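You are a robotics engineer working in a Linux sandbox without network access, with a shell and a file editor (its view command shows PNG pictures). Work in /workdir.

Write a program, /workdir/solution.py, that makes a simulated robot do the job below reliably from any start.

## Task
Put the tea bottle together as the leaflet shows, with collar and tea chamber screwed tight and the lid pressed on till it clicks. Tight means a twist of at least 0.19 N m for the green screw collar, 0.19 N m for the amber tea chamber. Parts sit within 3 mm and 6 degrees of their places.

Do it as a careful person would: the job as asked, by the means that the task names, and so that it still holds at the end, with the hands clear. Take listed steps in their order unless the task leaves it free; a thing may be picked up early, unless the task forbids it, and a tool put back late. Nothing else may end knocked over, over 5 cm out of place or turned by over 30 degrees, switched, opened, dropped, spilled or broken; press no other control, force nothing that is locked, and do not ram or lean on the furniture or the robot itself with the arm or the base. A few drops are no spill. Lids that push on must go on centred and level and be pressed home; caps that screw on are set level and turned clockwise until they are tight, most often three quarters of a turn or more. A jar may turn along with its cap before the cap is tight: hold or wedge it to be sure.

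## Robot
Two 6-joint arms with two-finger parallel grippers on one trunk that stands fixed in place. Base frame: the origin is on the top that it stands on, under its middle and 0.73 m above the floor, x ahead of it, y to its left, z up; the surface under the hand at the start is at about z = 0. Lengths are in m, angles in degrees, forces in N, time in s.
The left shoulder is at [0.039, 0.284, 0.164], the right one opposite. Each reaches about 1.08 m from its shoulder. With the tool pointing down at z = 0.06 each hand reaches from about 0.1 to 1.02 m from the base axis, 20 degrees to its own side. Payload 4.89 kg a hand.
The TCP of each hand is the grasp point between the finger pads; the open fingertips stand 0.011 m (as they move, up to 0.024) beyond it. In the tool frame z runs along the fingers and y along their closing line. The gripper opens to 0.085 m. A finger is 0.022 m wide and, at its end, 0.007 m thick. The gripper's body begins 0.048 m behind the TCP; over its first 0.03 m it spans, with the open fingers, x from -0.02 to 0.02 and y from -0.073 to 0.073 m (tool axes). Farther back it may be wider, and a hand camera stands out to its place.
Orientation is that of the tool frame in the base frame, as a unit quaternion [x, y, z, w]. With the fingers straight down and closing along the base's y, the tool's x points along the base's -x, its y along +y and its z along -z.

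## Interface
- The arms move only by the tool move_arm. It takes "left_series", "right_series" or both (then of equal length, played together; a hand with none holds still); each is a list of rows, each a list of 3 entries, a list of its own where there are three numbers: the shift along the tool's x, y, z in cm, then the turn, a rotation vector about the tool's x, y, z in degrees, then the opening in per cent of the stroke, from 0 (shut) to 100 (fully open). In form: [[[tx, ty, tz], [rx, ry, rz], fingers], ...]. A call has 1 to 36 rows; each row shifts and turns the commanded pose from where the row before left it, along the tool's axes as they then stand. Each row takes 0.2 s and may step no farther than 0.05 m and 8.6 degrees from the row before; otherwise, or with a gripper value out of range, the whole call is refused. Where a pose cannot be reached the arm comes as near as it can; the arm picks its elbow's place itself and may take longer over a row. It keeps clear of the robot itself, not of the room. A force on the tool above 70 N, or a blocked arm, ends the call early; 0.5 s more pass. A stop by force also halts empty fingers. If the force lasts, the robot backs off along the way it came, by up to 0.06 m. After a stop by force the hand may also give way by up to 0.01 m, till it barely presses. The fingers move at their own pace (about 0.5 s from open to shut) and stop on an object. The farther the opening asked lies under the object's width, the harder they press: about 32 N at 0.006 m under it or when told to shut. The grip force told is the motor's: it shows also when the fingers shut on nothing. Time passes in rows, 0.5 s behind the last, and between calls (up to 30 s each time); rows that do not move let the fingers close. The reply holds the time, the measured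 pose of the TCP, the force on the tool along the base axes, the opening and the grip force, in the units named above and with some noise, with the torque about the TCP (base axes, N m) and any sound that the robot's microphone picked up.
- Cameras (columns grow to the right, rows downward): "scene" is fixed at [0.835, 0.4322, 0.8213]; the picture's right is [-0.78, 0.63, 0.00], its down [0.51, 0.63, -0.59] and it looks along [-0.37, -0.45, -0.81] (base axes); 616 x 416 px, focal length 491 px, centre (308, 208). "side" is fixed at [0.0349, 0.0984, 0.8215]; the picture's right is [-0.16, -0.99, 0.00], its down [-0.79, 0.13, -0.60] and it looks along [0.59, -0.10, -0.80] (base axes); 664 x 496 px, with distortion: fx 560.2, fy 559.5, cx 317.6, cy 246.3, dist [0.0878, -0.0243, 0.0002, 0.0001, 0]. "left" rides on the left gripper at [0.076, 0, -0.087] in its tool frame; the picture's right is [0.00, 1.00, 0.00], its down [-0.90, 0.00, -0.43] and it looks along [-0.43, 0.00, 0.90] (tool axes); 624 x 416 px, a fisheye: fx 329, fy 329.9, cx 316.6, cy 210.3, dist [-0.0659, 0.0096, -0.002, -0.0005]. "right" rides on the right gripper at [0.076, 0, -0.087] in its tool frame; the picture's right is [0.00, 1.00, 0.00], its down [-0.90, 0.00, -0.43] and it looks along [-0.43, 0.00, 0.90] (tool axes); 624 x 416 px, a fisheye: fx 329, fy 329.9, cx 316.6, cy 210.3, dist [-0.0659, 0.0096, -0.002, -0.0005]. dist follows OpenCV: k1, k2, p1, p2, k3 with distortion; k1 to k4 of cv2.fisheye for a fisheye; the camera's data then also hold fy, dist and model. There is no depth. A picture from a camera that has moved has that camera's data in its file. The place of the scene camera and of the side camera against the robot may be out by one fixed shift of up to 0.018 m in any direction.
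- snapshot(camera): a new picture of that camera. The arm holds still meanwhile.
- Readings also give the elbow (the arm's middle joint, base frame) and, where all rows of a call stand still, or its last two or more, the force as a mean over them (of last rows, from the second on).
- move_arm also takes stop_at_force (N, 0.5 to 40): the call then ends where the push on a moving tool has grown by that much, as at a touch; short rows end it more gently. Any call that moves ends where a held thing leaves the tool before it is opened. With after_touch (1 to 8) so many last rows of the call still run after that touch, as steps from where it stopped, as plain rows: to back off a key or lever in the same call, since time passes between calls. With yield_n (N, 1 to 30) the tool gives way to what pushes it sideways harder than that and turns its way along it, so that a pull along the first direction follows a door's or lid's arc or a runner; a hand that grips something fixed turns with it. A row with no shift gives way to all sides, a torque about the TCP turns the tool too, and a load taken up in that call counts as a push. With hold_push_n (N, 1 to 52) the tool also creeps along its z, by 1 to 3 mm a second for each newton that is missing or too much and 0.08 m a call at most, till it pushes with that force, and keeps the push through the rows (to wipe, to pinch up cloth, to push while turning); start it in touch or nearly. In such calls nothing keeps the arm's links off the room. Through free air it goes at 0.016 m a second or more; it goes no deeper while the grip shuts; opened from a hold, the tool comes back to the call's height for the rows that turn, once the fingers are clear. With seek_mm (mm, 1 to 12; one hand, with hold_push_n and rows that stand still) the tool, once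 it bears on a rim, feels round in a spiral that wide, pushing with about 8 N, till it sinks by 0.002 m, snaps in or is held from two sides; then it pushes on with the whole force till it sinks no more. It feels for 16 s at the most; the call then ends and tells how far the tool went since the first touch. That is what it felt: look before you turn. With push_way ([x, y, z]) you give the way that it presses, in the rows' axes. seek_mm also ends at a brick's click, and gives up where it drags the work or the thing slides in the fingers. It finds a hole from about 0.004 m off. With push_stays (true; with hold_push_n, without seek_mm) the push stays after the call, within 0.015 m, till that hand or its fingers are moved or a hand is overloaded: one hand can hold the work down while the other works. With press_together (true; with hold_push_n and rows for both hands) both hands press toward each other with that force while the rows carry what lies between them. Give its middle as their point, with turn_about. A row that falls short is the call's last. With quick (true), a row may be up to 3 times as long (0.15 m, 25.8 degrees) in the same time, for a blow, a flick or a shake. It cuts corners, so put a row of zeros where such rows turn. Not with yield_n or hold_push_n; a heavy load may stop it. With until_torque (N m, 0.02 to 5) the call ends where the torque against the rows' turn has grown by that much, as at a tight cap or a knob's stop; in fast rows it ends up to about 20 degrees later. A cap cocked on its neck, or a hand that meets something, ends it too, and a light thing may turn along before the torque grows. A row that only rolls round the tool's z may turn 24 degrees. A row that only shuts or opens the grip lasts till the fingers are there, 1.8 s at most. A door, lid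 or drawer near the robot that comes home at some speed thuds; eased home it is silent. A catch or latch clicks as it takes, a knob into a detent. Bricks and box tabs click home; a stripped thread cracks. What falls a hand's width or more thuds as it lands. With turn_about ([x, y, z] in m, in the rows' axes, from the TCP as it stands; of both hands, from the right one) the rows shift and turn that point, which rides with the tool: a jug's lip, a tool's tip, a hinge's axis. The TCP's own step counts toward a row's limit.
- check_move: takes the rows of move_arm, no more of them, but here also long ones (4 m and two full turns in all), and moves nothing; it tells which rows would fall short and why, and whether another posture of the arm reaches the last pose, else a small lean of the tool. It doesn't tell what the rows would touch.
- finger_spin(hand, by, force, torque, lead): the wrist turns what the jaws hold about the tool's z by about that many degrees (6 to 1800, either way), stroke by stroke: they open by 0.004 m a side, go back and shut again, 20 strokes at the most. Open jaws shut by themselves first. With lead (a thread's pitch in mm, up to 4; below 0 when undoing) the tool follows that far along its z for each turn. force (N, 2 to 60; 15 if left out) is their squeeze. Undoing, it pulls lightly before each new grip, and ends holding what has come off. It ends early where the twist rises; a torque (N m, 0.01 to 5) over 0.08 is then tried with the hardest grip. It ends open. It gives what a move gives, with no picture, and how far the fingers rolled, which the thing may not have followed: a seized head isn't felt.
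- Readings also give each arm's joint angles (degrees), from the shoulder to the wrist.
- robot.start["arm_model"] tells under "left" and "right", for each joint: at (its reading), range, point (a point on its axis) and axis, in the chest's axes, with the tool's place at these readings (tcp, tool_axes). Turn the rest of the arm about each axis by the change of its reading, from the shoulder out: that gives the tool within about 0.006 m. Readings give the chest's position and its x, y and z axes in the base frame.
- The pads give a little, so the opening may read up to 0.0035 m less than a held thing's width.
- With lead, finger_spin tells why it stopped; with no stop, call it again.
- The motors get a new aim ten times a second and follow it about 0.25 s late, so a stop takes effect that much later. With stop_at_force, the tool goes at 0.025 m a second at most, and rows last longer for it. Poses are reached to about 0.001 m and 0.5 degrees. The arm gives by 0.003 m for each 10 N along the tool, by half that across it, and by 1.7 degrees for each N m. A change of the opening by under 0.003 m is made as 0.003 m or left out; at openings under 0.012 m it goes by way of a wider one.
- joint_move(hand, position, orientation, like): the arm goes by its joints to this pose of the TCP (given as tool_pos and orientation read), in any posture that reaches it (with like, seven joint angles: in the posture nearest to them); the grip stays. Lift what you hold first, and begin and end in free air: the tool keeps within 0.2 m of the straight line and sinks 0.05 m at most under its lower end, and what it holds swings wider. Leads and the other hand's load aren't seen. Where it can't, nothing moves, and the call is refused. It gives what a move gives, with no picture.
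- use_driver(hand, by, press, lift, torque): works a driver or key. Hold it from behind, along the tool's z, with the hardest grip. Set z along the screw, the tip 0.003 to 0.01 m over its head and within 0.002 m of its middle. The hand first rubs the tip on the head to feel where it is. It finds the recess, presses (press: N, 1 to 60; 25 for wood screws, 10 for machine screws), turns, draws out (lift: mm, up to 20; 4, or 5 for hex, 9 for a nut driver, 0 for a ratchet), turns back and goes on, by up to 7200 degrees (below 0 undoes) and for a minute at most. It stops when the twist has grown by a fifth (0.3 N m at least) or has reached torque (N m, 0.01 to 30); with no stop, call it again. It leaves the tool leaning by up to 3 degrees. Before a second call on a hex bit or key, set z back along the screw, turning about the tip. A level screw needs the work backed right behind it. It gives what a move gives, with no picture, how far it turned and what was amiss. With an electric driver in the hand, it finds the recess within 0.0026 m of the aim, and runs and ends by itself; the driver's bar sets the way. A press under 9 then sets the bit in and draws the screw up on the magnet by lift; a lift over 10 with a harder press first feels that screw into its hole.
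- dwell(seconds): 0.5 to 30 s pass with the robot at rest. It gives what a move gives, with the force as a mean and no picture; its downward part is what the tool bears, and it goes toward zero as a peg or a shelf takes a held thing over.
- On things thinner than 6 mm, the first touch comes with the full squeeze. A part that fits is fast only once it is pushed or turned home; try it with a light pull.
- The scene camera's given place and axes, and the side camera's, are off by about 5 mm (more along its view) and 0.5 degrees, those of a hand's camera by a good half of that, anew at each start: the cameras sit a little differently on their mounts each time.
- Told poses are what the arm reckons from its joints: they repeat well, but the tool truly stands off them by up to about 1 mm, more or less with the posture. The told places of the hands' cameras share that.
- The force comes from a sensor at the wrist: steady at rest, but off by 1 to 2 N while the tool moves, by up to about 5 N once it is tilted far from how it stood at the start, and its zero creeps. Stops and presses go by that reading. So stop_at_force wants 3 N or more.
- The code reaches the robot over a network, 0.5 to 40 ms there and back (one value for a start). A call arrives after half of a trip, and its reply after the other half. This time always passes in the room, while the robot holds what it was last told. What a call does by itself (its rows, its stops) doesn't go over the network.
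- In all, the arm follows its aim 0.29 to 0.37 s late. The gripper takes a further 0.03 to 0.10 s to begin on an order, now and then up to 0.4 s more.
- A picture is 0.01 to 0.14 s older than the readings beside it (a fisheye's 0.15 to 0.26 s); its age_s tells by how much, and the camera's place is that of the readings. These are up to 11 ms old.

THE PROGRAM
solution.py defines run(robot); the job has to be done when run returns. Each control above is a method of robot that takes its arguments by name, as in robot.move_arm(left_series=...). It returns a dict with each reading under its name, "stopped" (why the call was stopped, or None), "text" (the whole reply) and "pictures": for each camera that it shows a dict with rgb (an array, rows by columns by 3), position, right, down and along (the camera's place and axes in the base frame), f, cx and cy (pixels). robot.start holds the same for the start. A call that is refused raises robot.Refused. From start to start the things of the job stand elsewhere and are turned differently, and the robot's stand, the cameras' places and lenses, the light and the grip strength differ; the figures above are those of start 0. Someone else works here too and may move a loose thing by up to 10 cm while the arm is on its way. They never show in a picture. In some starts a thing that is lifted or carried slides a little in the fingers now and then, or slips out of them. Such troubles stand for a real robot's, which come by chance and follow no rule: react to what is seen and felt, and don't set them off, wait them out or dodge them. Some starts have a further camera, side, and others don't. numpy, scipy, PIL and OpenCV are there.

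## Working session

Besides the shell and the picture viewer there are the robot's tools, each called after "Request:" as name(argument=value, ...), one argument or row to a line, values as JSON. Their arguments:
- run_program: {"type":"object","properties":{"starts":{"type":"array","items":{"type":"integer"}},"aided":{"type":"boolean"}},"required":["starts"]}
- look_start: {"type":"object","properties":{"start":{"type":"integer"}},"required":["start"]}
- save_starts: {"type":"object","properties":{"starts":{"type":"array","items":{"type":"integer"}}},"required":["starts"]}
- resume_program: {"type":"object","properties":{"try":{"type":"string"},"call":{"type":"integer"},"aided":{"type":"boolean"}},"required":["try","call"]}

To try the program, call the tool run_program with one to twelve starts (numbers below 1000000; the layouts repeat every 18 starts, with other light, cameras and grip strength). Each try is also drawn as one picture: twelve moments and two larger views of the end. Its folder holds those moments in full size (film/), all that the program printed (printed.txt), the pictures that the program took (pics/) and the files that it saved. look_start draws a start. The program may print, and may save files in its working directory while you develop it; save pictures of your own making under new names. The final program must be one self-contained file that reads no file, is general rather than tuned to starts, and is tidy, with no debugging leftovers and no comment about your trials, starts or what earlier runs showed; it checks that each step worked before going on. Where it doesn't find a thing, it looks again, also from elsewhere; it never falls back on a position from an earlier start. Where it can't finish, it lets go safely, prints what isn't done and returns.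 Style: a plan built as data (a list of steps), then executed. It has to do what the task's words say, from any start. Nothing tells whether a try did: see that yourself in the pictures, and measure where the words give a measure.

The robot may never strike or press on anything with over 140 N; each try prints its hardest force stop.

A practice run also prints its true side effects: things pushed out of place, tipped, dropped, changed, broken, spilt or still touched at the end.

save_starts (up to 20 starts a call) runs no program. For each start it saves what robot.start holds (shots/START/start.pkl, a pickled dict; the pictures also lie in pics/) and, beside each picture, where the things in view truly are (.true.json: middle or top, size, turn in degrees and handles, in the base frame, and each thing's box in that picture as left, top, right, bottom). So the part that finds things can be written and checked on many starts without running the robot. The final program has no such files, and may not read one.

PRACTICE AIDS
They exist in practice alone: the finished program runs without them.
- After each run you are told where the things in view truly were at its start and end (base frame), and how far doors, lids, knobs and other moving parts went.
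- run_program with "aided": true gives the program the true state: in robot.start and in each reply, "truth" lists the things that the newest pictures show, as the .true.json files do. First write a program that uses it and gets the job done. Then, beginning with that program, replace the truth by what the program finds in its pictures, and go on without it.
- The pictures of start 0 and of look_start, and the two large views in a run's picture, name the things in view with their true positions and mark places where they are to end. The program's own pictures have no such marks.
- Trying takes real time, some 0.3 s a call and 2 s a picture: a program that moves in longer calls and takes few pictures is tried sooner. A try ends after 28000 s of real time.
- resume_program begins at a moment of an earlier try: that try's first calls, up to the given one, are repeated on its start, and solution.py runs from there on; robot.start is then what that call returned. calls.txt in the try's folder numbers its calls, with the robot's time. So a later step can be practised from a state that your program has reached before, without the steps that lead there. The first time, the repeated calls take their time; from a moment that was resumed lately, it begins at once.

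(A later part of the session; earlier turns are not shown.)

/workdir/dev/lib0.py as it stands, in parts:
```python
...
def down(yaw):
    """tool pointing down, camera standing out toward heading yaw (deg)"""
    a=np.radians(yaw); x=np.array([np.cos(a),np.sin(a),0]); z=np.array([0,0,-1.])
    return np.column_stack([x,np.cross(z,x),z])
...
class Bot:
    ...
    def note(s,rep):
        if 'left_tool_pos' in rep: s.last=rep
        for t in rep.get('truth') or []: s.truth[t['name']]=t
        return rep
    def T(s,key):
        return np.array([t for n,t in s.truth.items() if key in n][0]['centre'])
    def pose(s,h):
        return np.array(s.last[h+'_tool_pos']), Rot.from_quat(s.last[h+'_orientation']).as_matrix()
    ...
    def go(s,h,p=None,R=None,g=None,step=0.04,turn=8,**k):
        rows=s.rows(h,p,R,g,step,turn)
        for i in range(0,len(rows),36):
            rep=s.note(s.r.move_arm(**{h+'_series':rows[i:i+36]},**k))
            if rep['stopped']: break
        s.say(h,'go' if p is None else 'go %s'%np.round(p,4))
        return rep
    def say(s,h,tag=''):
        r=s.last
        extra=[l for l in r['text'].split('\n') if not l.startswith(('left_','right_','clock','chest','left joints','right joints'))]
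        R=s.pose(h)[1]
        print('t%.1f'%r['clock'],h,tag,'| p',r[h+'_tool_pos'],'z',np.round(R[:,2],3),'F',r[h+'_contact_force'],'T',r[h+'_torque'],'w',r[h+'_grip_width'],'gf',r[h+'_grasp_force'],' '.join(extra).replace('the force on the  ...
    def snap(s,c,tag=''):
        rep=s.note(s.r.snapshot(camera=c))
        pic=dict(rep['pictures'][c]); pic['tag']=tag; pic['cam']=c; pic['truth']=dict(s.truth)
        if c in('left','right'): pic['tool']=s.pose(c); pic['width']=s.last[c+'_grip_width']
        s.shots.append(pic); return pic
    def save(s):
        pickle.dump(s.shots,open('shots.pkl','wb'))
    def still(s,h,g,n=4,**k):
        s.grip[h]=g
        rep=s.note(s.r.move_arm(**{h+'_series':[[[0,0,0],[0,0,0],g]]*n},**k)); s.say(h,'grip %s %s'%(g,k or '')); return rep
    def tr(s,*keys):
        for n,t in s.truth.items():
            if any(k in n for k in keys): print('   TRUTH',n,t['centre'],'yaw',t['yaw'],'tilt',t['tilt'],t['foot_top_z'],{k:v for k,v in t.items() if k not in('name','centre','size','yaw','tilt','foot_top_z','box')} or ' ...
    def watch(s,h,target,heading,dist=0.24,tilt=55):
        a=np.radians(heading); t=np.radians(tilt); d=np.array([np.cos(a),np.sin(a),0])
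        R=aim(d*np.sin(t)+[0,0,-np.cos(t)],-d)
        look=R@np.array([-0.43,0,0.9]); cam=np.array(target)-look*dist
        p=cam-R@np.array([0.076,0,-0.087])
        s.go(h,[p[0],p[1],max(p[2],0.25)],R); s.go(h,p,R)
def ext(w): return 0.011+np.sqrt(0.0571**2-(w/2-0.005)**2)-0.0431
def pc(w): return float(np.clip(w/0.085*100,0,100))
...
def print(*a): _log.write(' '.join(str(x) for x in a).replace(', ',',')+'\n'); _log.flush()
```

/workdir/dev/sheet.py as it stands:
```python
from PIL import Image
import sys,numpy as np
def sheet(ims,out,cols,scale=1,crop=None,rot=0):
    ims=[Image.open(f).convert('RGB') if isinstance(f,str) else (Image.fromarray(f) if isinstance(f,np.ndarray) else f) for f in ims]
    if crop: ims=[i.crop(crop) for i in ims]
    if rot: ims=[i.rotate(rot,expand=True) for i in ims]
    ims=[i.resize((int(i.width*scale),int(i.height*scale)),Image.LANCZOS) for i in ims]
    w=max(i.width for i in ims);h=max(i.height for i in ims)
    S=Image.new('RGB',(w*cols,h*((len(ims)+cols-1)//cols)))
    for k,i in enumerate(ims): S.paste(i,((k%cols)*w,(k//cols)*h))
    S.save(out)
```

```bash
cd /workdir; for d in runs/008*; do grep OPT $d/log.txt; sed -n '/RING/,$p' $d/log.txt | sed -n '4,$p' | cut -c1-200; done; cd dev;  python3 -c "
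from sheet import *; import pickle
A=[]
for k in (0,1):
    S=pickle.load(open(f'../runs/008_start{k}/shots.pkl','rb'))
    A+=[s['rgb'] for s in S if s['cam']=='right' and not s['tag']]
sheet(A,'../v/b.png',5,1.6,crop=(236,170,396,350))
"
```

```text
OPT (0.039,0.014)
t25.1 right go [ 0.578  -0.154   0.0367] | p [0.578,-0.1542,0.0375] z [-0.002  0.002 -1.   ] F [-0.4,-0.1,0.2] T [0.02,-0.05,0.02] w 0.0532 gf 0.2 
t26.8 right grip 45.88235294117647  | p [0.578,-0.1542,0.0373] z [ 0.004 -0.004 -1.   ] F [-0.3,-0.1,0.6] T [0.04,-0.05,0.0] w 0.0415 gf 8.9 
   TRUTH orange seal ring [0.578,-0.154,0.021] yaw 92.0 tilt 2 [0.018,0.024] 
t28.0 right go [ 0.578 -0.154  0.07 ] | p [0.5783,-0.1538,0.0557] z [-0.002  0.002 -1.   ] F [-0.2,-0.1,0.0] T [0.03,-0.02,0.0] w 0.038 gf 0.0 stopped in row 5 (right hand): the held thing left the to
   TRUTH orange seal ring [0.578,-0.154,0.021] yaw 92.0 tilt 0 [0.019,0.023] 
t29.5 right go [ 0.578 -0.154  0.2  ] | p [0.5782,-0.1541,0.2004] z [ 0.004  0.004 -1.   ] F [0.2,0.1,-0.1] T [-0.03,0.04,-0.01] w 0.038 gf 0.1 
t31.0 right go [ 0.488 -0.027  0.175] | p [0.487,-0.0273,0.1745] z [-0.002 -0.004 -1.   ] F [-0.4,0.1,-0.3] T [0.01,-0.06,0.0] w 0.038 gf 0.0 
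   TRUTH orange seal ring [0.578,-0.154,0.021] yaw 92.0 tilt 0 [0.019,0.023] 
t32.9 right go [ 0.488 -0.027  0.148] | p [0.4882,-0.0268,0.1482] z [-0.004 -0.004 -1.   ] F [-0.6,0.4,0.2] T [-0.05,-0.09,0.01] w 0.038 gf 0.0 
   TRUTH tea bottle body [0.488,-0.027,0.063] yaw 101.0 tilt 0 [0.0,0.125] 
   TRUTH orange seal ring [0.578,-0.154,0.021] yaw 92.0 tilt 0 [0.019,0.023] 
t34.6 right grip 65.88235294117646  | p [0.4882,-0.0268,0.1482] z [-0.004 -0.004 -1.   ] F [-0.4,0.6,0.3] T [-0.09,-0.06,0.01] w 0.056 gf 0.0 
t35.7 right go [ 0.488 -0.027  0.19 ] | p [0.4877,-0.0272,0.1902] z [ 0.002  0.004 -1.   ] F [-0.5,-0.1,-0.6] T [0.02,-0.07,-0.01] w 0.056 gf 0.2 
   TRUTH tea bottle body [0.488,-0.027,0.063] yaw 101.0 tilt 0 [0.0,0.125] 
   TRUTH steel strainer basket [0.483,-0.158,0.038] yaw 91.0 tilt 0 [0.007,0.07] 
   TRUTH orange seal ring [0.578,-0.154,0.021] yaw 92.0 tilt 0 [0.019,0.023] 
OPT (0.034,0.014)
t25.3 right go [ 0.568  -0.219   0.0367] | p [0.5675,-0.2196,0.0361] z [-0.    -0.006 -1.   ] F [-0.3,-0.4,0.4] T [0.04,-0.04,0.01] w 0.0504 gf 0.0 
t26.9 right grip 40.0  | p [0.5675,-0.2196,0.036] z [-0.    -0.006 -1.   ] F [-0.3,-0.3,0.5] T [0.03,-0.05,0.01] w 0.0412 gf 24.8 
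   TRUTH orange seal ring [0.568,-0.219,0.021] yaw 87.0 tilt 1 [0.018,0.023] 
t28.1 right go [ 0.568 -0.219  0.07 ] | p [0.5681,-0.2192,0.0528] z [-0.004  0.    -1.   ] F [0.2,-1.2,-1.0] T [0.15,0.03,-0.01] w 0.0339 gf 0.1 stopped in row 4 (right hand): the held thing left the 
   TRUTH orange seal ring [0.569,-0.218,0.025] yaw 90.0 tilt 0 [0.023,0.027] 
t29.6 right go [ 0.568 -0.219  0.2  ] | p [0.5674,-0.2179,0.2003] z [-0.002  0.    -1.   ] F [-0.6,-0.5,-0.8] T [0.06,-0.09,-0.01] w 0.0339 gf 0.1 
t31.1 right go [ 0.543 -0.083  0.175] | p [0.5432,-0.0839,0.1753] z [ 0.004  0.    -1.   ] F [-0.2,-0.6,-0.5] T [0.08,-0.04,0.02] w 0.0339 gf 0.1 
   TRUTH orange seal ring [0.568,-0.219,0.021] yaw 88.0 tilt 0 [0.019,0.023] 
t33.1 right go [ 0.543 -0.083  0.148] | p [0.5435,-0.0836,0.1502] z [ 0.004  0.002 -1.   ] F [-0.1,-0.5,1.0] T [0.04,0.01,0.01] w 0.0339 gf 0.2 stopped in row 6 (right hand): TOUCH
   TRUTH tea bottle body [0.543,-0.083,0.063] yaw 100.0 tilt 0 [0.0,0.125] 
   TRUTH orange seal ring [0.568,-0.219,0.021] yaw 88.0 tilt 0 [0.019,0.023] 
t34.8 right grip 65.88235294117646  | p [0.5434,-0.0836,0.1502] z [ 0.004  0.002 -1.   ] F [-0.3,-0.6,0.2] T [0.08,-0.04,0.02] w 0.056 gf 0.1 
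t35.7 right go [ 0.543 -0.083  0.19 ] | p [0.5437,-0.082,0.1898] z [-0.002 -0.004 -1.   ] F [-0.6,-0.4,-1.0] T [0.03,-0.07,-0.01] w 0.056 gf 0.1 
   TRUTH tea bottle body [0.543,-0.083,0.063] yaw 100.0 tilt 0 [0.0,0.125] 
   TRUTH steel strainer basket [0.544,-0.083,0.107] yaw 168.0 tilt 0 [0.075,0.138] 
   TRUTH orange seal ring [0.568,-0.219,0.021] yaw 88.0 tilt 0 [0.019,0.023] 
```

View /workdir/v/b.png

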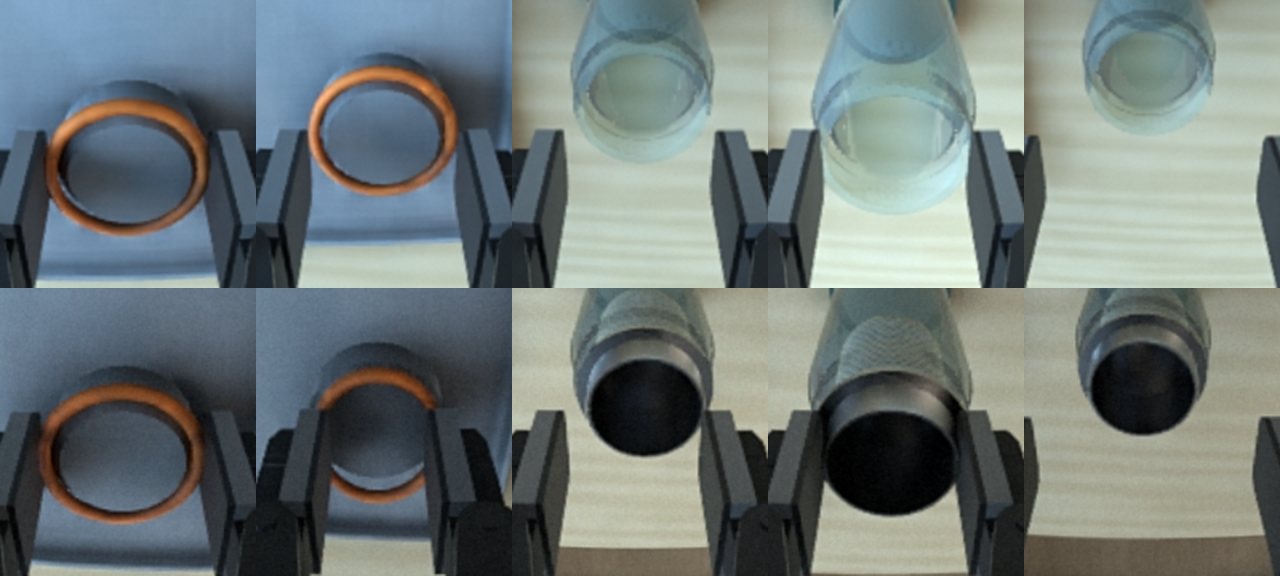

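```bash
cd /workdir; sed -n '4,10p' runs/008_start0/log.txt | cut -c1-260; cat > dev/e6.py <<'E'
def run(robot):
    b=Bot(robot)
    G,C='right','left'
    p=b.T('ring')
    b.watch(C,[p[0],p[1],0.03],-120,dist=0.2,tilt=48)
    R=down(-120+180)
    R=down(-120)
    b.go(G,[p[0],p[1],0.2],R)
    b.go(G,[p[0],p[1],0.06],R,g=pc(0.052))
    b.go(G,[p[0],p[1],0.014+ext(0.042)],R); b.snap(C); b.snap(G)
    b.still(G,pc(0.039)); b.snap(C); b.snap(G); b.tr('ring','grey')
    for k in range(4):
        b.note(robot.move_arm(right_series=[[[0,0,-0.05],[0,0,0],b.grip[G]]]*6)); b.say(G,'up'); b.snap(C); b.snap(G); b.tr('ring','grey')
    b.save()
E
cat dev/lib0.py dev/e6.py > solution.py
```

```text
t7.3 right go [ 0.478 -0.158  0.2  ] | p [0.4779,-0.1581,0.2001] z [-0.006 -0.    -1.   ] F [0.0,-0.2,0.8] T [0.04,-0.01,0.01] w 0.0853 gf 0.1 
t8.6 right go [ 0.478  -0.158   0.0848] | p [0.4805,-0.1582,0.0886] z [ 0.013  0.001 -1.   ] F [1.9,-1.0,10.0] T [0.03,-0.26,0.0] w 0.0512 gf 2.4 
t10.6 right grip 32.94117647058823  | p [0.4814,-0.158,0.0921] z [ 0.03   0.004 -1.   ] F [0.9,-0.8,6.6] T [0.12,-0.07,0.01] w 0.028 gf 3.5 stopped in row 4 (right hand): the held thing left the tool; the commanded pose is now the measured one
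t11.5 right go [ 0.478 -0.158  0.23 ] | p [0.4804,-0.1586,0.1359] z [ 0.018  0.007 -1.   ] F [-0.6,0.0,0.0] T [0.01,-0.1,0.0] w 0.028 gf 0.0 stopped in row 2 (right hand): the held thing left the tool; the commanded pose is now the measured one
t14.6 right go [ 0.488 -0.027  0.22 ] | p [0.4881,-0.0269,0.2199] z [ 0.004 -0.    -1.   ] F [-0.1,-0.1,-0.6] T [0.02,-0.02,-0.01] w 0.028 gf 0.0 
t18.4 right go [ 0.488 -0.027  0.14 ] | p [0.4882,-0.0264,0.1485] z [ 0.002  0.    -1.   ] F [-0.4,-0.2,2.2] T [0.03,-0.02,0.02] w 0.028 gf 0.0 stopped in row 16 (right hand): TOUCH
t20.1 right grip 58.82352941176471  | p [0.4882,-0.0264,0.1485] z [ 0.002  0.    -1.   ] F [-0.1,-0.1,0.3] T [0.03,-0.01,0.01] w 0.05 gf 0.1 
```

Request:
run_program(
  starts=[6],
  aided=true,
)

```text
start 6: the program ran to its end; ended at 19 s after 22 calls; force stops 0; side effects: none; picture: runs/009_start6/film.png
truly, at the start (base frame, m): tea bottle body middle [0.47, -0.03, 0.063], turned 107.0 degrees; teal grip sleeve middle [0.457, -0.216, 0.034], turned 78.0 degrees; steel strainer basket middle [0.473, -0.142, 0.038], turned 78.0 degrees; orange seal ring middle [0.571, -0.163, 0.021], turned 78.0 degrees; steel sieve disc middle [0.58, 0.238, 0.022], turned 90.0 degrees; green screw collar middle [0.58, 0.162, 0.028], turned 90.0 degrees; amber tea chamber middle [0.48, 0.162, 0.037], turned 90.0 degrees; tea bottle lid middle [0.48, 0.238, 0.015], turned 90.0 degrees; grey tea bottle tray middle [0.514, -0.189, 0.012], turned 78.0 degrees; cream tea bottle tray middle [0.53, 0.2, 0.007], turned 90.0 degrees
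truly, at the end (base frame, m): tea bottle body middle [0.47, -0.03, 0.063], turned 107.0 degrees; teal grip sleeve middle [0.457, -0.216, 0.034], turned 78.0 degrees; steel strainer basket middle [0.473, -0.142, 0.038], turned 78.0 degrees; orange seal ring middle [0.571, -0.163, 0.021], turned 77.0 degrees; steel sieve disc middle [0.58, 0.238, 0.022], turned 90.0 degrees; green screw collar middle [0.58, 0.162, 0.028], turned 90.0 degrees; amber tea chamber middle [0.48, 0.162, 0.037], turned 90.0 degrees; tea bottle lid middle [0.48, 0.238, 0.015], turned 90.0 degrees; grey tea bottle tray middle [0.514, -0.189, 0.012], turned 78.0 degrees; cream tea bottle tray middle [0.53, 0.2, 0.007], turned 90.0 degrees; tea bottle leaflet middle [0.227, 0.1, 0.133], turned 74.0 degrees
```

```bash
cd /workdir; cut -c1-220 runs/009*/log.txt; cd dev;  python3 -c "
from sheet import *; import pickle
S=pickle.load(open(f'../runs/009_start6/shots.pkl','rb'))
sheet([s['rgb'] for s in S if s['cam']=='left'],'../v/a.png',3,3,crop=(236,150,396,270),rot=180)
"
```

```text
t3.9 left go [ 0.6089 -0.0974  0.25  ] | p [0.6087,-0.0975,0.2499] z [-0.375 -0.645 -0.666] F [-0.3,-0.5,0.2] T [0.04,-0.08,0.05] w 0.0851 gf 0.0 
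t5.7 left go [ 0.6089 -0.0974  0.0848] | p [0.6094,-0.0974,0.085] z [-0.374 -0.645 -0.666] F [-1.0,-0.5,0.9] T [0.11,-0.19,0.11] w 0.0851 gf 0.1 
t8.0 right go [ 0.571 -0.163  0.2  ] | p [0.571,-0.1627,0.1998] z [ 0.002  0.004 -1.   ] F [0.4,0.2,0.6] T [-0.03,0.05,0.01] w 0.0851 gf 0.0 
t9.5 right go [ 0.571 -0.163  0.06 ] | p [0.5701,-0.164,0.0605] z [-0.003 -0.002 -1.   ] F [-0.1,-0.5,0.8] T [0.06,-0.03,0.03] w 0.0521 gf 0.1 
t10.4 right go [ 0.571  -0.163   0.0367] | p [0.5716,-0.1631,0.0368] z [-0.003 -0.002 -1.   ] F [-0.2,-0.4,0.7] T [0.04,-0.02,0.01] w 0.0521 gf 0.2 
t12.1 right grip 45.88235294117647  | p [0.5715,-0.163,0.0367] z [-0.003 -0.002 -1.   ] F [-0.2,-0.5,0.7] T [0.06,-0.03,0.01] w 0.0403 gf 4.0 
   TRUTH orange seal ring [0.572,-0.163,0.021] yaw 77.0 tilt 2 [0.018,0.024] 
   TRUTH grey tea bottle tray [0.514,-0.189,0.012] yaw 78.0 tilt 0 [0.0,0.023] 
t14.1 right up | p [0.5714,-0.1631,0.039] z [-0.003 -0.002 -1.   ] F [0.0,-0.3,0.7] T [0.03,-0.01,0.01] w 0.0403 gf 3.6 
   TRUTH orange seal ring [0.571,-0.163,0.023] yaw 77.0 tilt 2 [0.021,0.026] 
   TRUTH grey tea bottle tray [0.514,-0.189,0.012] yaw 78.0 tilt 0 [0.0,0.023] 
t16.0 right up | p [0.5715,-0.1631,0.0423] z [-0.003 -0.002 -1.   ] F [0.3,-0.4,0.7] T [0.04,0.03,0.02] w 0.0403 gf 3.2 
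   TRUTH orange seal ring [0.571,-0.163,0.023] yaw 77.0 tilt 3 [0.02,0.026] 
   TRUTH grey tea bottle tray [0.514,-0.189,0.012] yaw 78.0 tilt 0 [0.0,0.023] 
t17.4 right up | p [0.5714,-0.1634,0.0445] z [-0.003 -0.002 -1.   ] F [0.1,-0.3,0.3] T [0.03,0.02,-0.01] w 0.04 gf 2.8 stopped in row 6 (right hand): the held thing left the tool; the commanded pose is now the measured o
   TRUTH orange seal ring [0.571,-0.163,0.024] yaw 77.0 tilt 2 [0.021,0.027] 
   TRUTH grey tea bottle tray [0.514,-0.189,0.012] yaw 78.0 tilt 0 [0.0,0.023] 
t19.3 right up | p [0.5714,-0.1631,0.0474] z [-0.003 -0.002 -1.   ] F [-0.7,-0.1,0.3] T [0.0,-0.1,0.0] w 0.0392 gf 0.0 
   TRUTH orange seal ring [0.571,-0.163,0.021] yaw 77.0 tilt 0 [0.019,0.023] 
   TRUTH grey tea bottle tray [0.514,-0.189,0.012] yaw 78.0 tilt 0 [0.0,0.023] 
```

View /workdir/v/a.png

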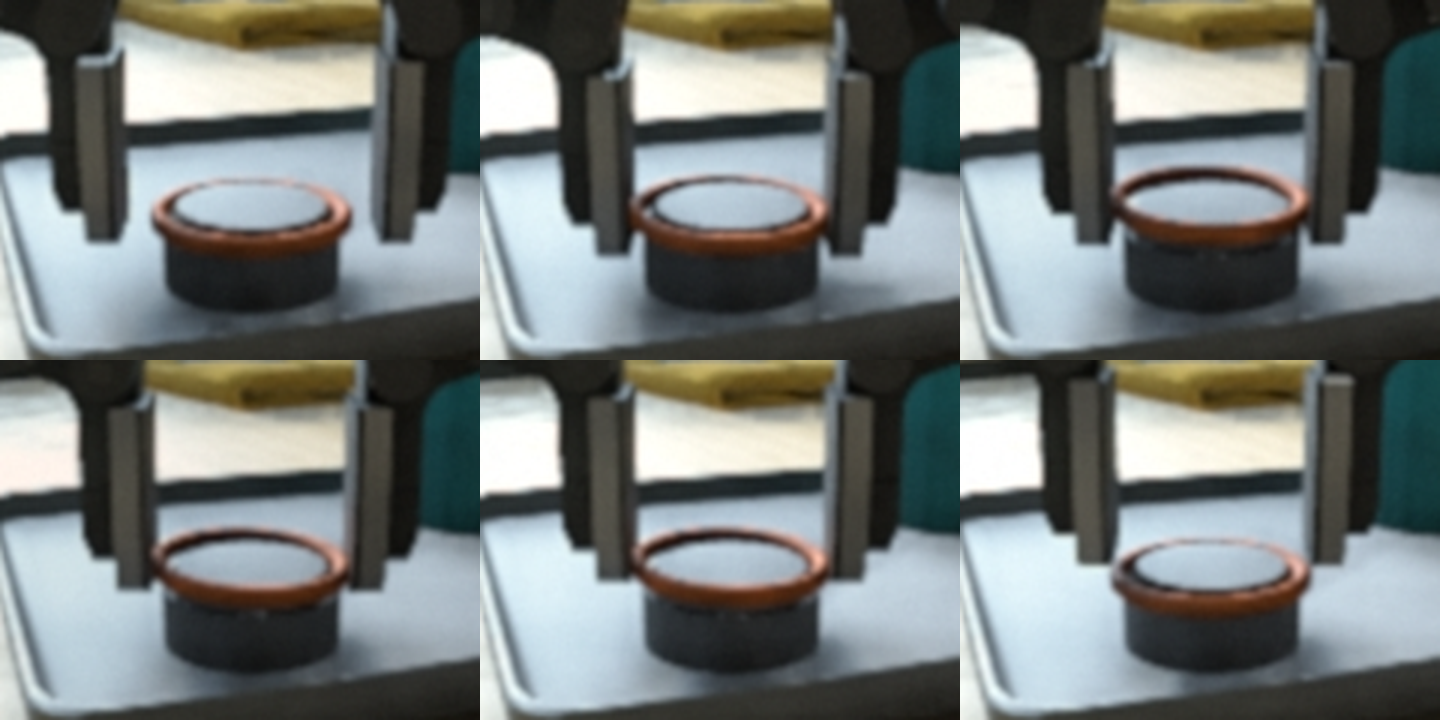

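```bash
cd /workdir; cat > dev/e6.py <<'E'
def run(robot):
    b=Bot(robot)
    G,C='right','left'
    p=b.T('ring')
    b.watch(C,[p[0],p[1],0.035],-120,dist=0.2,tilt=48)
    R=down(-120)
    b.go(G,[p[0],p[1],0.2],R)
    for w,tip,step in ((0.0415,0.009,0.002),(0.0405,0.009,0.002),(0.0405,0.009,0.02),(0.039,0.009,0.02),(0.039,0.009,0.002)):
        print('TRY',w,tip,step)
        b.go(G,[p[0],p[1],0.06],R,g=pc(0.052))
        b.go(G,[p[0],p[1],tip+ext(0.042)],R,step=0.01)
        b.still(G,pc(w)); b.tr('ring')
        n=int(round(0.02/step))
        b.note(robot.move_arm(right_series=[[[0,0,-step*100],[0,0,0],b.grip[G]]]*n)); b.say(G,'up'); b.snap(C); b.tr('ring')
        if b.T('ring')[2]>0.027:
            b.note(robot.dwell(seconds=3)); b.say(G,'dwell'); b.snap(C); b.tr('ring')
            q=b.pose(G)[0]; r=b.T('ring')
            b.go(G,q+[p[0]-r[0],p[1]-r[1],0.022-r[2]],R,step=0.005)
        b.still(G,pc(0.052)); b.snap(G); b.tr('ring')
    b.save()
E
cat dev/lib0.py dev/e6.py > solution.py
```

```text
(no output)
```

Request:
run_program(
  starts=[6],
  aided=true,
)

```text
start 6: the program ran to its end; ended at 56 s after 44 calls; force stops 0; side effects: none; picture: runs/010_start6/film.png
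truly, at the start (base frame, m): tea bottle body middle [0.47, -0.03, 0.063], turned 107.0 degrees; teal grip sleeve middle [0.457, -0.216, 0.034], turned 78.0 degrees; steel strainer basket middle [0.473, -0.142, 0.038], turned 78.0 degrees; orange seal ring middle [0.571, -0.163, 0.021], turned 78.0 degrees; steel sieve disc middle [0.58, 0.238, 0.022], turned 90.0 degrees; green screw collar middle [0.58, 0.162, 0.028], turned 90.0 degrees; amber tea chamber middle [0.48, 0.162, 0.037], turned 90.0 degrees; tea bottle lid middle [0.48, 0.238, 0.015], turned 90.0 degrees; grey tea bottle tray middle [0.514, -0.189, 0.012], turned 78.0 degrees; cream tea bottle tray middle [0.53, 0.2, 0.007], turned 90.0 degrees
truly, at the end (base frame, m): tea bottle body middle [0.47, -0.03, 0.063], turned 107.0 degrees; teal grip sleeve middle [0.457, -0.216, 0.034], turned 78.0 degrees; steel strainer basket middle [0.473, -0.142, 0.038], turned 78.0 degrees; orange seal ring middle [0.571, -0.163, 0.021], turned 75.0 degrees; steel sieve disc middle [0.58, 0.238, 0.022], turned 90.0 degrees; green screw collar middle [0.58, 0.162, 0.028], turned 90.0 degrees; amber tea chamber middle [0.48, 0.162, 0.037], turned 90.0 degrees; tea bottle lid middle [0.48, 0.238, 0.015], turned 90.0 degrees; grey tea bottle tray middle [0.514, -0.189, 0.012], turned 78.0 degrees; cream tea bottle tray middle [0.53, 0.2, 0.007], turned 90.0 degrees; tea bottle leaflet middle [0.227, 0.1, 0.133], turned 74.0 degrees
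```

```bash
cd /workdir; grep -v ' go ' runs/010*/log.txt | sed 's/ z \[[^]]*\]//; s/ T \[[^]]*\]//; s/orange seal //' | cut -c1-170; cd dev;  python3 -c "
from sheet import *; import pickle
S=pickle.load(open(f'../runs/010_start6/shots.pkl','rb'))
sheet([s['rgb'] for s in S if s['cam']=='left'],'../v/a.png',5,2.2,crop=(246,150,386,270),rot=180)
"
```

```text
TRY 0.0415 0.009 0.002
t12.3 right grip 48.8235294117647  | p [0.5707,-0.1636,0.0317] F [0.5,0.2,0.6] w 0.0412 gf 0.1 
   TRUTH ring [0.571,-0.163,0.021] yaw 78.0 tilt 0 [0.019,0.023] 
t15.0 right up | p [0.5707,-0.1632,0.0516] F [0.3,-0.3,0.1] w 0.0412 gf 0.1 
   TRUTH ring [0.571,-0.163,0.021] yaw 78.0 tilt 0 [0.019,0.023] 
t16.7 right grip 61.17647058823529  | p [0.5707,-0.1632,0.0516] F [0.3,-0.4,0.0] w 0.0521 gf 0.0 
   TRUTH ring [0.571,-0.163,0.021] yaw 78.0 tilt 0 [0.019,0.023] 
TRY 0.0405 0.009 0.002
t20.6 right grip 47.647058823529406  | p [0.5719,-0.163,0.0316] F [0.0,0.6,0.5] w 0.04 gf 0.1 
   TRUTH ring [0.571,-0.163,0.021] yaw 76.0 tilt 0 [0.019,0.023] 
t23.4 right up | p [0.5714,-0.163,0.0521] F [-0.2,0.4,-0.1] w 0.04 gf 0.0 
   TRUTH ring [0.571,-0.163,0.034] yaw 75.0 tilt 0 [0.032,0.036] 
t26.9 right dwell | p [0.5714,-0.163,0.0521] F [0.1,0.6,-0.1] w 0.04 gf 0.1 
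   TRUTH ring [0.571,-0.163,0.034] yaw 75.0 tilt 0 [0.032,0.036] 
t29.9 right grip 61.17647058823529  | p [0.572,-0.1635,0.0399] F [-0.3,-0.3,0.6] w 0.0524 gf 0.0 
   TRUTH ring [0.572,-0.163,0.021] yaw 76.0 tilt 0 [0.019,0.023] 
TRY 0.0405 0.009 0.02
t33.9 right grip 47.647058823529406  | p [0.5712,-0.1627,0.032] F [0.2,0.4,0.5] w 0.0403 gf 0.2 
   TRUTH ring [0.571,-0.163,0.021] yaw 75.0 tilt 0 [0.019,0.023] 
t34.8 right up | p [0.5708,-0.1627,0.0516] F [-0.4,0.0,0.6] w 0.0403 gf 0.1 
   TRUTH ring [0.571,-0.162,0.021] yaw 75.0 tilt 0 [0.019,0.023] 
t36.5 right grip 61.17647058823529  | p [0.5708,-0.1627,0.0516] F [-0.4,0.1,0.8] w 0.0524 gf 0.0 
   TRUTH ring [0.571,-0.162,0.021] yaw 75.0 tilt 0 [0.019,0.023] 
TRY 0.039 0.009 0.02
t40.4 right grip 45.88235294117647  | p [0.5715,-0.163,0.0321] F [-0.1,0.1,0.5] w 0.04 gf 2.0 
   TRUTH ring [0.571,-0.163,0.021] yaw 75.0 tilt 2 [0.018,0.024] 
t41.3 right up | p [0.5709,-0.1631,0.0522] F [0.1,0.1,-0.3] w 0.0395 gf 1.2 
   TRUTH ring [0.571,-0.163,0.036] yaw 75.0 tilt 2 [0.034,0.039] 
t44.9 right dwell | p [0.571,-0.1631,0.0523] F [-0.2,-0.1,-0.2] w 0.0392 gf 0.0 
   TRUTH ring [0.571,-0.163,0.021] yaw 75.0 tilt 0 [0.019,0.023] 
t47.5 right grip 61.17647058823529  | p [0.5712,-0.1629,0.0533] F [-0.6,-0.3,0.1] w 0.0524 gf 0.0 
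   TRUTH ring [0.571,-0.163,0.021] yaw 75.0 tilt 0 [0.019,0.023] 
TRY 0.039 0.009 0.002
t51.4 right grip 45.88235294117647  | p [0.5711,-0.1631,0.0321] F [0.5,-0.5,0.8] w 0.04 gf 2.4 
   TRUTH ring [0.571,-0.163,0.021] yaw 75.0 tilt 1 [0.018,0.023] 
t54.1 right up | p [0.5705,-0.1634,0.0522] F [-0.2,0.1,0.3] w 0.0392 gf 0.1 
   TRUTH ring [0.571,-0.163,0.021] yaw 75.0 tilt 0 [0.019,0.023] 
t55.9 right grip 61.17647058823529  | p [0.5705,-0.1634,0.0522] F [0.0,0.1,0.1] w 0.0524 gf 0.0 
   TRUTH ring [0.571,-0.163,0.021] yaw 75.0 tilt 0 [0.019,0.023] 
```

View /workdir/v/a.png

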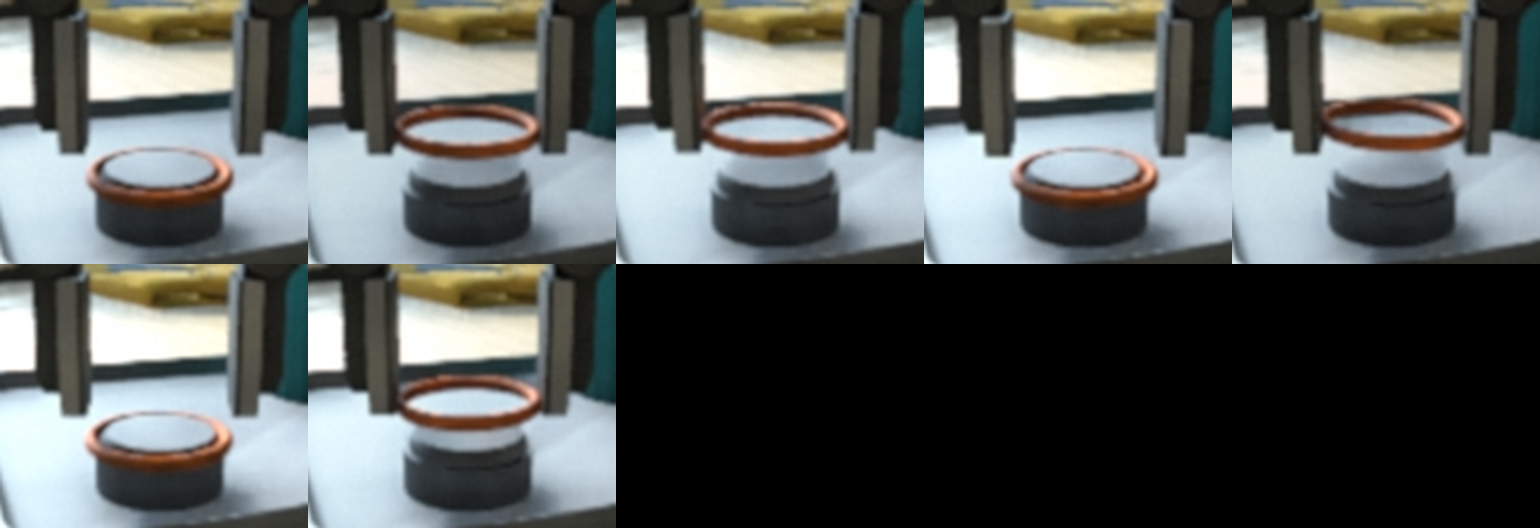

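```bash
cd /workdir; cat > dev/e6.py <<'E'
def run(robot):
    b=Bot(robot)
    G,C='right','left'
    p=b.T('ring')
    b.watch(C,[p[0],p[1],0.035],-120,dist=0.2,tilt=48)
    R=down(-120)
    b.go(G,[p[0],p[1],0.2],R)
    def st(tag):
        r=[t for n,t in b.truth.items() if 'ring' in n][0]; q=b.pose(G)[0]
        print('  ',tag,'t',b.last['clock'],'w',b.last[G+'_grip_width'],'gf',b.last[G+'_grasp_force'],'above tip %.1f'%((r['centre'][2]-q[2]+ext(0.042))*1000),'z',r['centre'][2],'tilt',r['tilt'],r['size'])
    for w,w2 in ((0.0397,None),(0.0394,None),(0.039,None),(0.038,None),(0.037,None),(0.039,0.035),(0.039,0.030),(0.039,0.02)):
        p=b.T('ring')
        print('TRY',w,w2)
        b.go(G,[p[0],p[1],0.06],R,g=pc(0.052))
        b.go(G,[p[0],p[1],0.009+ext(0.042)],R,step=0.01)
        b.still(G,pc(w)); st('grip')
        rows=[[[0,0,-1.8],[0,0,0],b.grip[G]]]
        if w2: b.grip[G]=pc(w2); rows+=[[[0,0,-0.1],[0,0,0],pc(w)],[[0,0,-0.1],[0,0,0],pc(w2)]]
        b.note(robot.move_arm(right_series=rows)); st('up'); b.snap(C)
        for k in range(8):
            b.note(robot.dwell(seconds=0.5 if k<4 else 2)); st('dwell')
            if b.T('ring')[2]<0.024: break
        if b.T('ring')[2]>0.027:
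            b.snap(C)
            q=b.pose(G)[0]; r=b.T('ring')
            b.go(G,q+[p[0]-r[0],p[1]-r[1],0.026-r[2]],R,step=0.005)
        b.still(G,pc(0.052)); st('open')
    b.save()
E
cat dev/lib0.py dev/e6.py > solution.py
```

```text
(no output)
```

Request:
run_program(
  starts=[6],
  aided=true,
)

```text
start 6: the program ran to its end; ended at 143 s after 104 calls; force stops 0; side effects: none; picture: runs/011_start6/film.png
truly, at the start (base frame, m): tea bottle body middle [0.47, -0.03, 0.063], turned 107.0 degrees; teal grip sleeve middle [0.457, -0.216, 0.034], turned 78.0 degrees; steel strainer basket middle [0.473, -0.142, 0.038], turned 78.0 degrees; orange seal ring middle [0.571, -0.163, 0.021], turned 78.0 degrees; steel sieve disc middle [0.58, 0.238, 0.022], turned 90.0 degrees; green screw collar middle [0.58, 0.162, 0.028], turned 90.0 degrees; amber tea chamber middle [0.48, 0.162, 0.037], turned 90.0 degrees; tea bottle lid middle [0.48, 0.238, 0.015], turned 90.0 degrees; grey tea bottle tray middle [0.514, -0.189, 0.012], turned 78.0 degrees; cream tea bottle tray middle [0.53, 0.2, 0.007], turned 90.0 degrees
truly, at the end (base frame, m): tea bottle body middle [0.47, -0.03, 0.063], turned 107.0 degrees; teal grip sleeve middle [0.461, -0.214, 0.034], turned 79.0 degrees; steel strainer basket middle [0.474, -0.14, 0.038], turned 79.0 degrees; orange seal ring middle [0.576, -0.16, 0.021], turned 73.0 degrees; steel sieve disc middle [0.58, 0.238, 0.022], turned 90.0 degrees; green screw collar middle [0.58, 0.162, 0.028], turned 90.0 degrees; amber tea chamber middle [0.48, 0.162, 0.037], turned 90.0 degrees; tea bottle lid middle [0.48, 0.238, 0.015], turned 90.0 degrees; grey tea bottle tray middle [0.517,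 -0.186, 0.012], turned 79.0 degrees; cream tea bottle tray middle [0.53, 0.2, 0.007], turned 90.0 degrees; tea bottle leaflet middle [0.227, 0.1, 0.133], turned 74.0 degrees
```

```bash
cd /workdir; grep -v ' right ' runs/011*/log.txt | sed 's/\[0.042,0.042,0.004\]//' | tail -n +3| cut -c1-170; cd dev;  python3 -c "
from sheet import *; import pickle
S=pickle.load(open(f'../runs/011_start6/shots.pkl','rb'))
sheet([s['rgb'] for s in S if s['cam']=='left'],'../v/a.png',6,2,crop=(256,150,376,270),rot=180)
"
```

```text
TRY 0.0397 None
   grip t 12.3 w 0.0403 gf 0.9 above tip 12.0 z 0.021 tilt 1 
   up t 13.2 w 0.0403 gf 0.4 above tip 11.8 z 0.038 tilt 1 
   dwell t 14.2 w 0.0403 gf 1.2 above tip 11.7 z 0.038 tilt 1 
   dwell t 15.2 w 0.0403 gf 0.1 above tip 11.7 z 0.038 tilt 1 
   dwell t 16.2 w 0.0403 gf 0.4 above tip 11.7 z 0.038 tilt 1 
   dwell t 17.2 w 0.0403 gf 1.0 above tip 11.7 z 0.038 tilt 1 
   dwell t 19.7 w 0.0403 gf 0.9 above tip 11.7 z 0.038 tilt 1 
   dwell t 22.2 w 0.0403 gf 0.5 above tip 11.7 z 0.038 tilt 1 
   dwell t 24.8 w 0.0403 gf 0.3 above tip 11.7 z 0.038 tilt 1 
   dwell t 27.3 w 0.0403 gf 0.1 above tip 11.7 z 0.038 tilt 1 
   open t 30.3 w 0.0524 gf 0.1 above tip 6.1 z 0.021 tilt 0 
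TRY 0.0394 None
   grip t 34.2 w 0.0403 gf 2.6 above tip 11.6 z 0.021 tilt 2 
   up t 35.1 w 0.0395 gf 0.7 above tip 2.6 z 0.03 tilt 0 
   dwell t 36.2 w 0.0392 gf 0.1 above tip -6.5 z 0.021 tilt 0 
   open t 37.9 w 0.0524 gf 0.1 above tip -6.5 z 0.021 tilt 0 
TRY 0.039 None
   grip t 41.8 w 0.04 gf 2.1 above tip 12.3 z 0.021 tilt 0 
   up t 42.7 w 0.0395 gf 0.4 above tip 6.4 z 0.033 tilt 1 
   dwell t 43.7 w 0.0395 gf 1.0 above tip 7.1 z 0.034 tilt 1 
   dwell t 44.7 w 0.0395 gf 0.0 above tip 7.1 z 0.034 tilt 1 
   dwell t 45.7 w 0.0395 gf 0.9 above tip 7.1 z 0.034 tilt 1 
   dwell t 46.7 w 0.0395 gf 0.4 above tip 7.1 z 0.034 tilt 1 
   dwell t 49.2 w 0.0395 gf 0.5 above tip 7.1 z 0.034 tilt 1 
   dwell t 51.8 w 0.0395 gf 0.5 above tip 7.1 z 0.034 tilt 1 
   dwell t 54.3 w 0.0395 gf 0.8 above tip 7.1 z 0.034 tilt 1 
   dwell t 56.8 w 0.0395 gf 0.5 above tip 7.1 z 0.034 tilt 1 
   open t 59.6 w 0.0524 gf 0.0 above tip 2.0 z 0.021 tilt 0 
TRY 0.038 None
   grip t 63.5 w 0.04 gf 4.8 above tip 12.0 z 0.021 tilt 0 
   up t 64.4 w 0.0364 gf 0.0 above tip -4.8 z 0.022 tilt 5 
   dwell t 65.4 w 0.0364 gf 0.1 above tip -5.9 z 0.021 tilt 0 
   open t 67.2 w 0.0524 gf 0.0 above tip -5.9 z 0.021 tilt 0 
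TRY 0.037 None
   grip t 71.1 w 0.04 gf 11.5 above tip 12.1 z 0.021 tilt 1 
   up t 72.0 w 0.0367 gf 0.1 above tip 10.0 z 0.037 tilt 15 
   dwell t 73.0 w 0.0364 gf 0.1 above tip -6.0 z 0.021 tilt 15 
   open t 74.7 w 0.0524 gf 0.1 above tip -6.0 z 0.021 tilt 15 
TRY 0.039 0.035
   grip t 78.6 w 0.0409 gf 3.5 above tip 12.0 z 0.021 tilt 16 
   up t 80.6 w 0.0403 gf 18.9 above tip 12.4 z 0.041 tilt 22 
   dwell t 81.7 w 0.0403 gf 18.1 above tip 12.5 z 0.041 tilt 22 
   dwell t 82.7 w 0.0403 gf 18.3 above tip 12.5 z 0.041 tilt 22 
   dwell t 83.7 w 0.0403 gf 19.2 above tip 12.5 z 0.041 tilt 22 
   dwell t 84.7 w 0.0403 gf 18.5 above tip 12.5 z 0.041 tilt 22 
   dwell t 87.2 w 0.0403 gf 18.4 above tip 12.5 z 0.041 tilt 22 
   dwell t 89.7 w 0.0403 gf 18.7 above tip 12.5 z 0.041 tilt 22 
   dwell t 92.2 w 0.0403 gf 18.2 above tip 12.5 z 0.041 tilt 22 
   dwell t 94.7 w 0.0403 gf 19.4 above tip 12.5 z 0.041 tilt 22 
   open t 97.9 w 0.0529 gf 0.1 above tip 6.8 z 0.021 tilt 21 
TRY 0.039 0.03
   grip t 101.9 w 0.0409 gf 3.3 above tip 11.7 z 0.021 tilt 22 
   up t 103.2 w 0.0403 gf 34.7 above tip 11.5 z 0.04 tilt 24 
   dwell t 104.2 w 0.0403 gf 35.0 above tip 11.6 z 0.04 tilt 24 
   dwell t 105.2 w 0.0403 gf 35.0 above tip 11.5 z 0.04 tilt 24 
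   dwell t 106.2 w 0.0403 gf 34.7 above tip 11.5 z 0.04 tilt 24 
   dwell t 107.2 w 0.0403 gf 35.4 above tip 11.5 z 0.04 tilt 24 
   dwell t 109.7 w 0.0403 gf 35.2 above tip 11.5 z 0.04 tilt 24 
   dwell t 112.2 w 0.0403 gf 35.4 above tip 11.4 z 0.04 tilt 24 
   dwell t 114.7 w 0.0403 gf 35.1 above tip 11.4 z 0.04 tilt 24 
   dwell t 117.2 w 0.0403 gf 35.3 above tip 11.4 z 0.04 tilt 24 
   open t 120.3 w 0.0524 gf 0.1 above tip 5.5 z 0.021 tilt 22 
TRY 0.039 0.02
   grip t 124.2 w 0.0403 gf 3.4 above tip 12.0 z 0.021 tilt 23 
   up t 126.2 w 0.0403 gf 38.7 above tip 11.3 z 0.039 tilt 24 
   dwell t 127.2 w 0.0403 gf 39.2 above tip 11.3 z 0.039 tilt 24 
   dwell t 128.2 w 0.0403 gf 39.3 above tip 11.3 z 0.039 tilt 24 
   dwell t 129.2 w 0.0403 gf 38.6 above tip 12.3 z 0.04 tilt 24 
   dwell t 130.2 w 0.0403 gf 38.9 above tip 12.2 z 0.04 tilt 24 
   dwell t 132.7 w 0.0403 gf 38.5 above tip 11.2 z 0.039 tilt 24 
   dwell t 135.2 w 0.0403 gf 38.8 above tip 12.2 z 0.04 tilt 24 
   dwell t 137.8 w 0.0403 gf 39.0 above tip 12.1 z 0.04 tilt 24 
   dwell t 140.3 w 0.0403 gf 38.5 above tip 12.1 z 0.04 tilt 24 
   open t 143.3 w 0.0524 gf 0.0 above tip 5.9 z 0.021 tilt 18 
```

View /workdir/v/a.png

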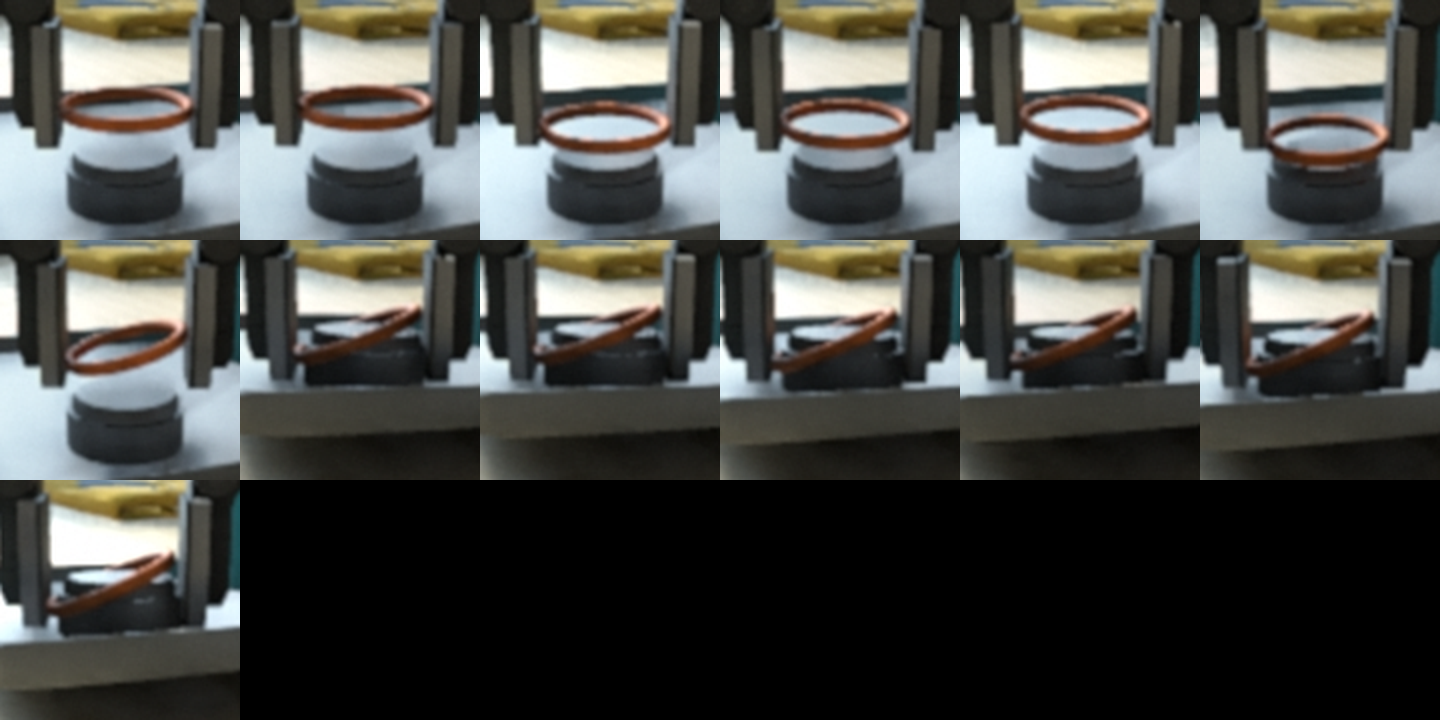

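```bash
cd /workdir; cat > dev/e7.py <<'E'
def run(robot):
    b=Bot(robot)
    G,C='right','left'
    body=b.T('body')
    R=down(90)
    p=b.T('basket')
    b.go(G,[p[0],p[1],0.12],R,g=pc(0.055)); p=b.T('basket')
    b.go(G,[p[0],p[1],0.070-0.009+ext(0.033)],R)
    b.still(G,pc(0.028))
    b.go(G,[p[0],p[1],0.23],R)
    R=down(180); body=b.T('body')
    b.go(G,[body[0],body[1],0.22],R)
    b.go(G,[body[0],body[1],0.14],R,stop_at_force=5,step=0.005)
    b.still(G,pc(0.05))
    b.go(G,[body[0],body[1],0.2],R)
    print('SMALL')
    for d in [(0.02,0,0)]*5+[(-0.02,0,0)]*5+[(0,0.02,0)]*5+[(0,-0.02,0)]*5+[(0,0,0)]*2+[(0,0,1),(0,0,-1),(0,0,1),(0,0,-1),(0,0,5),(0,0,-5)]:
        b.note(robot.move_arm(right_series=[[list(d),[0,0,0],b.grip[G]]])); print('  ',d,b.last['right_tool_pos'],b.last['right_orientation'])
    b.go(G,[body[0],body[1]-0.2,0.25],R)
    b.watch(G,[body[0],body[1],0.14],70)
    print('COLLAR')
    p=b.T('collar'); R=down(90)
    b.go(C,[p[0],p[1],0.12],R,g=pc(0.068)); p=b.T('collar')
    b.go(C,[p[0],p[1],0.017+ext(0.052)],R)
    b.still(C,pc(0.046)); b.snap(C)
    b.go(C,[p[0],p[1],0.18],R); R=down(-90-20)
    b.go(C,[body[0],body[1],0.18],down(180))
    b.go(C,[body[0],body[1],0.18],R); b.snap(G); b.snap(C); b.tr('collar','body')
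    print(b.last['text'].split('\n')[-3])
    b.go(C,[body[0],body[1],0.12],R,stop_at_force=5,step=0.005); b.snap(G); b.tr('collar','body')
    for k in range(10):
        b.note(robot.move_arm(left_series=[[[0,0,0],[0,0,6],b.grip[C]]]*4,hold_push_n=15,until_torque=0.3)); b.say(C,'turn'); b.tr('collar','body')
        if b.last['stopped']: break
    b.snap(G)
    b.save()
E
cat dev/lib0.py dev/e7.py > solution.py
```

```text
(no output)
```

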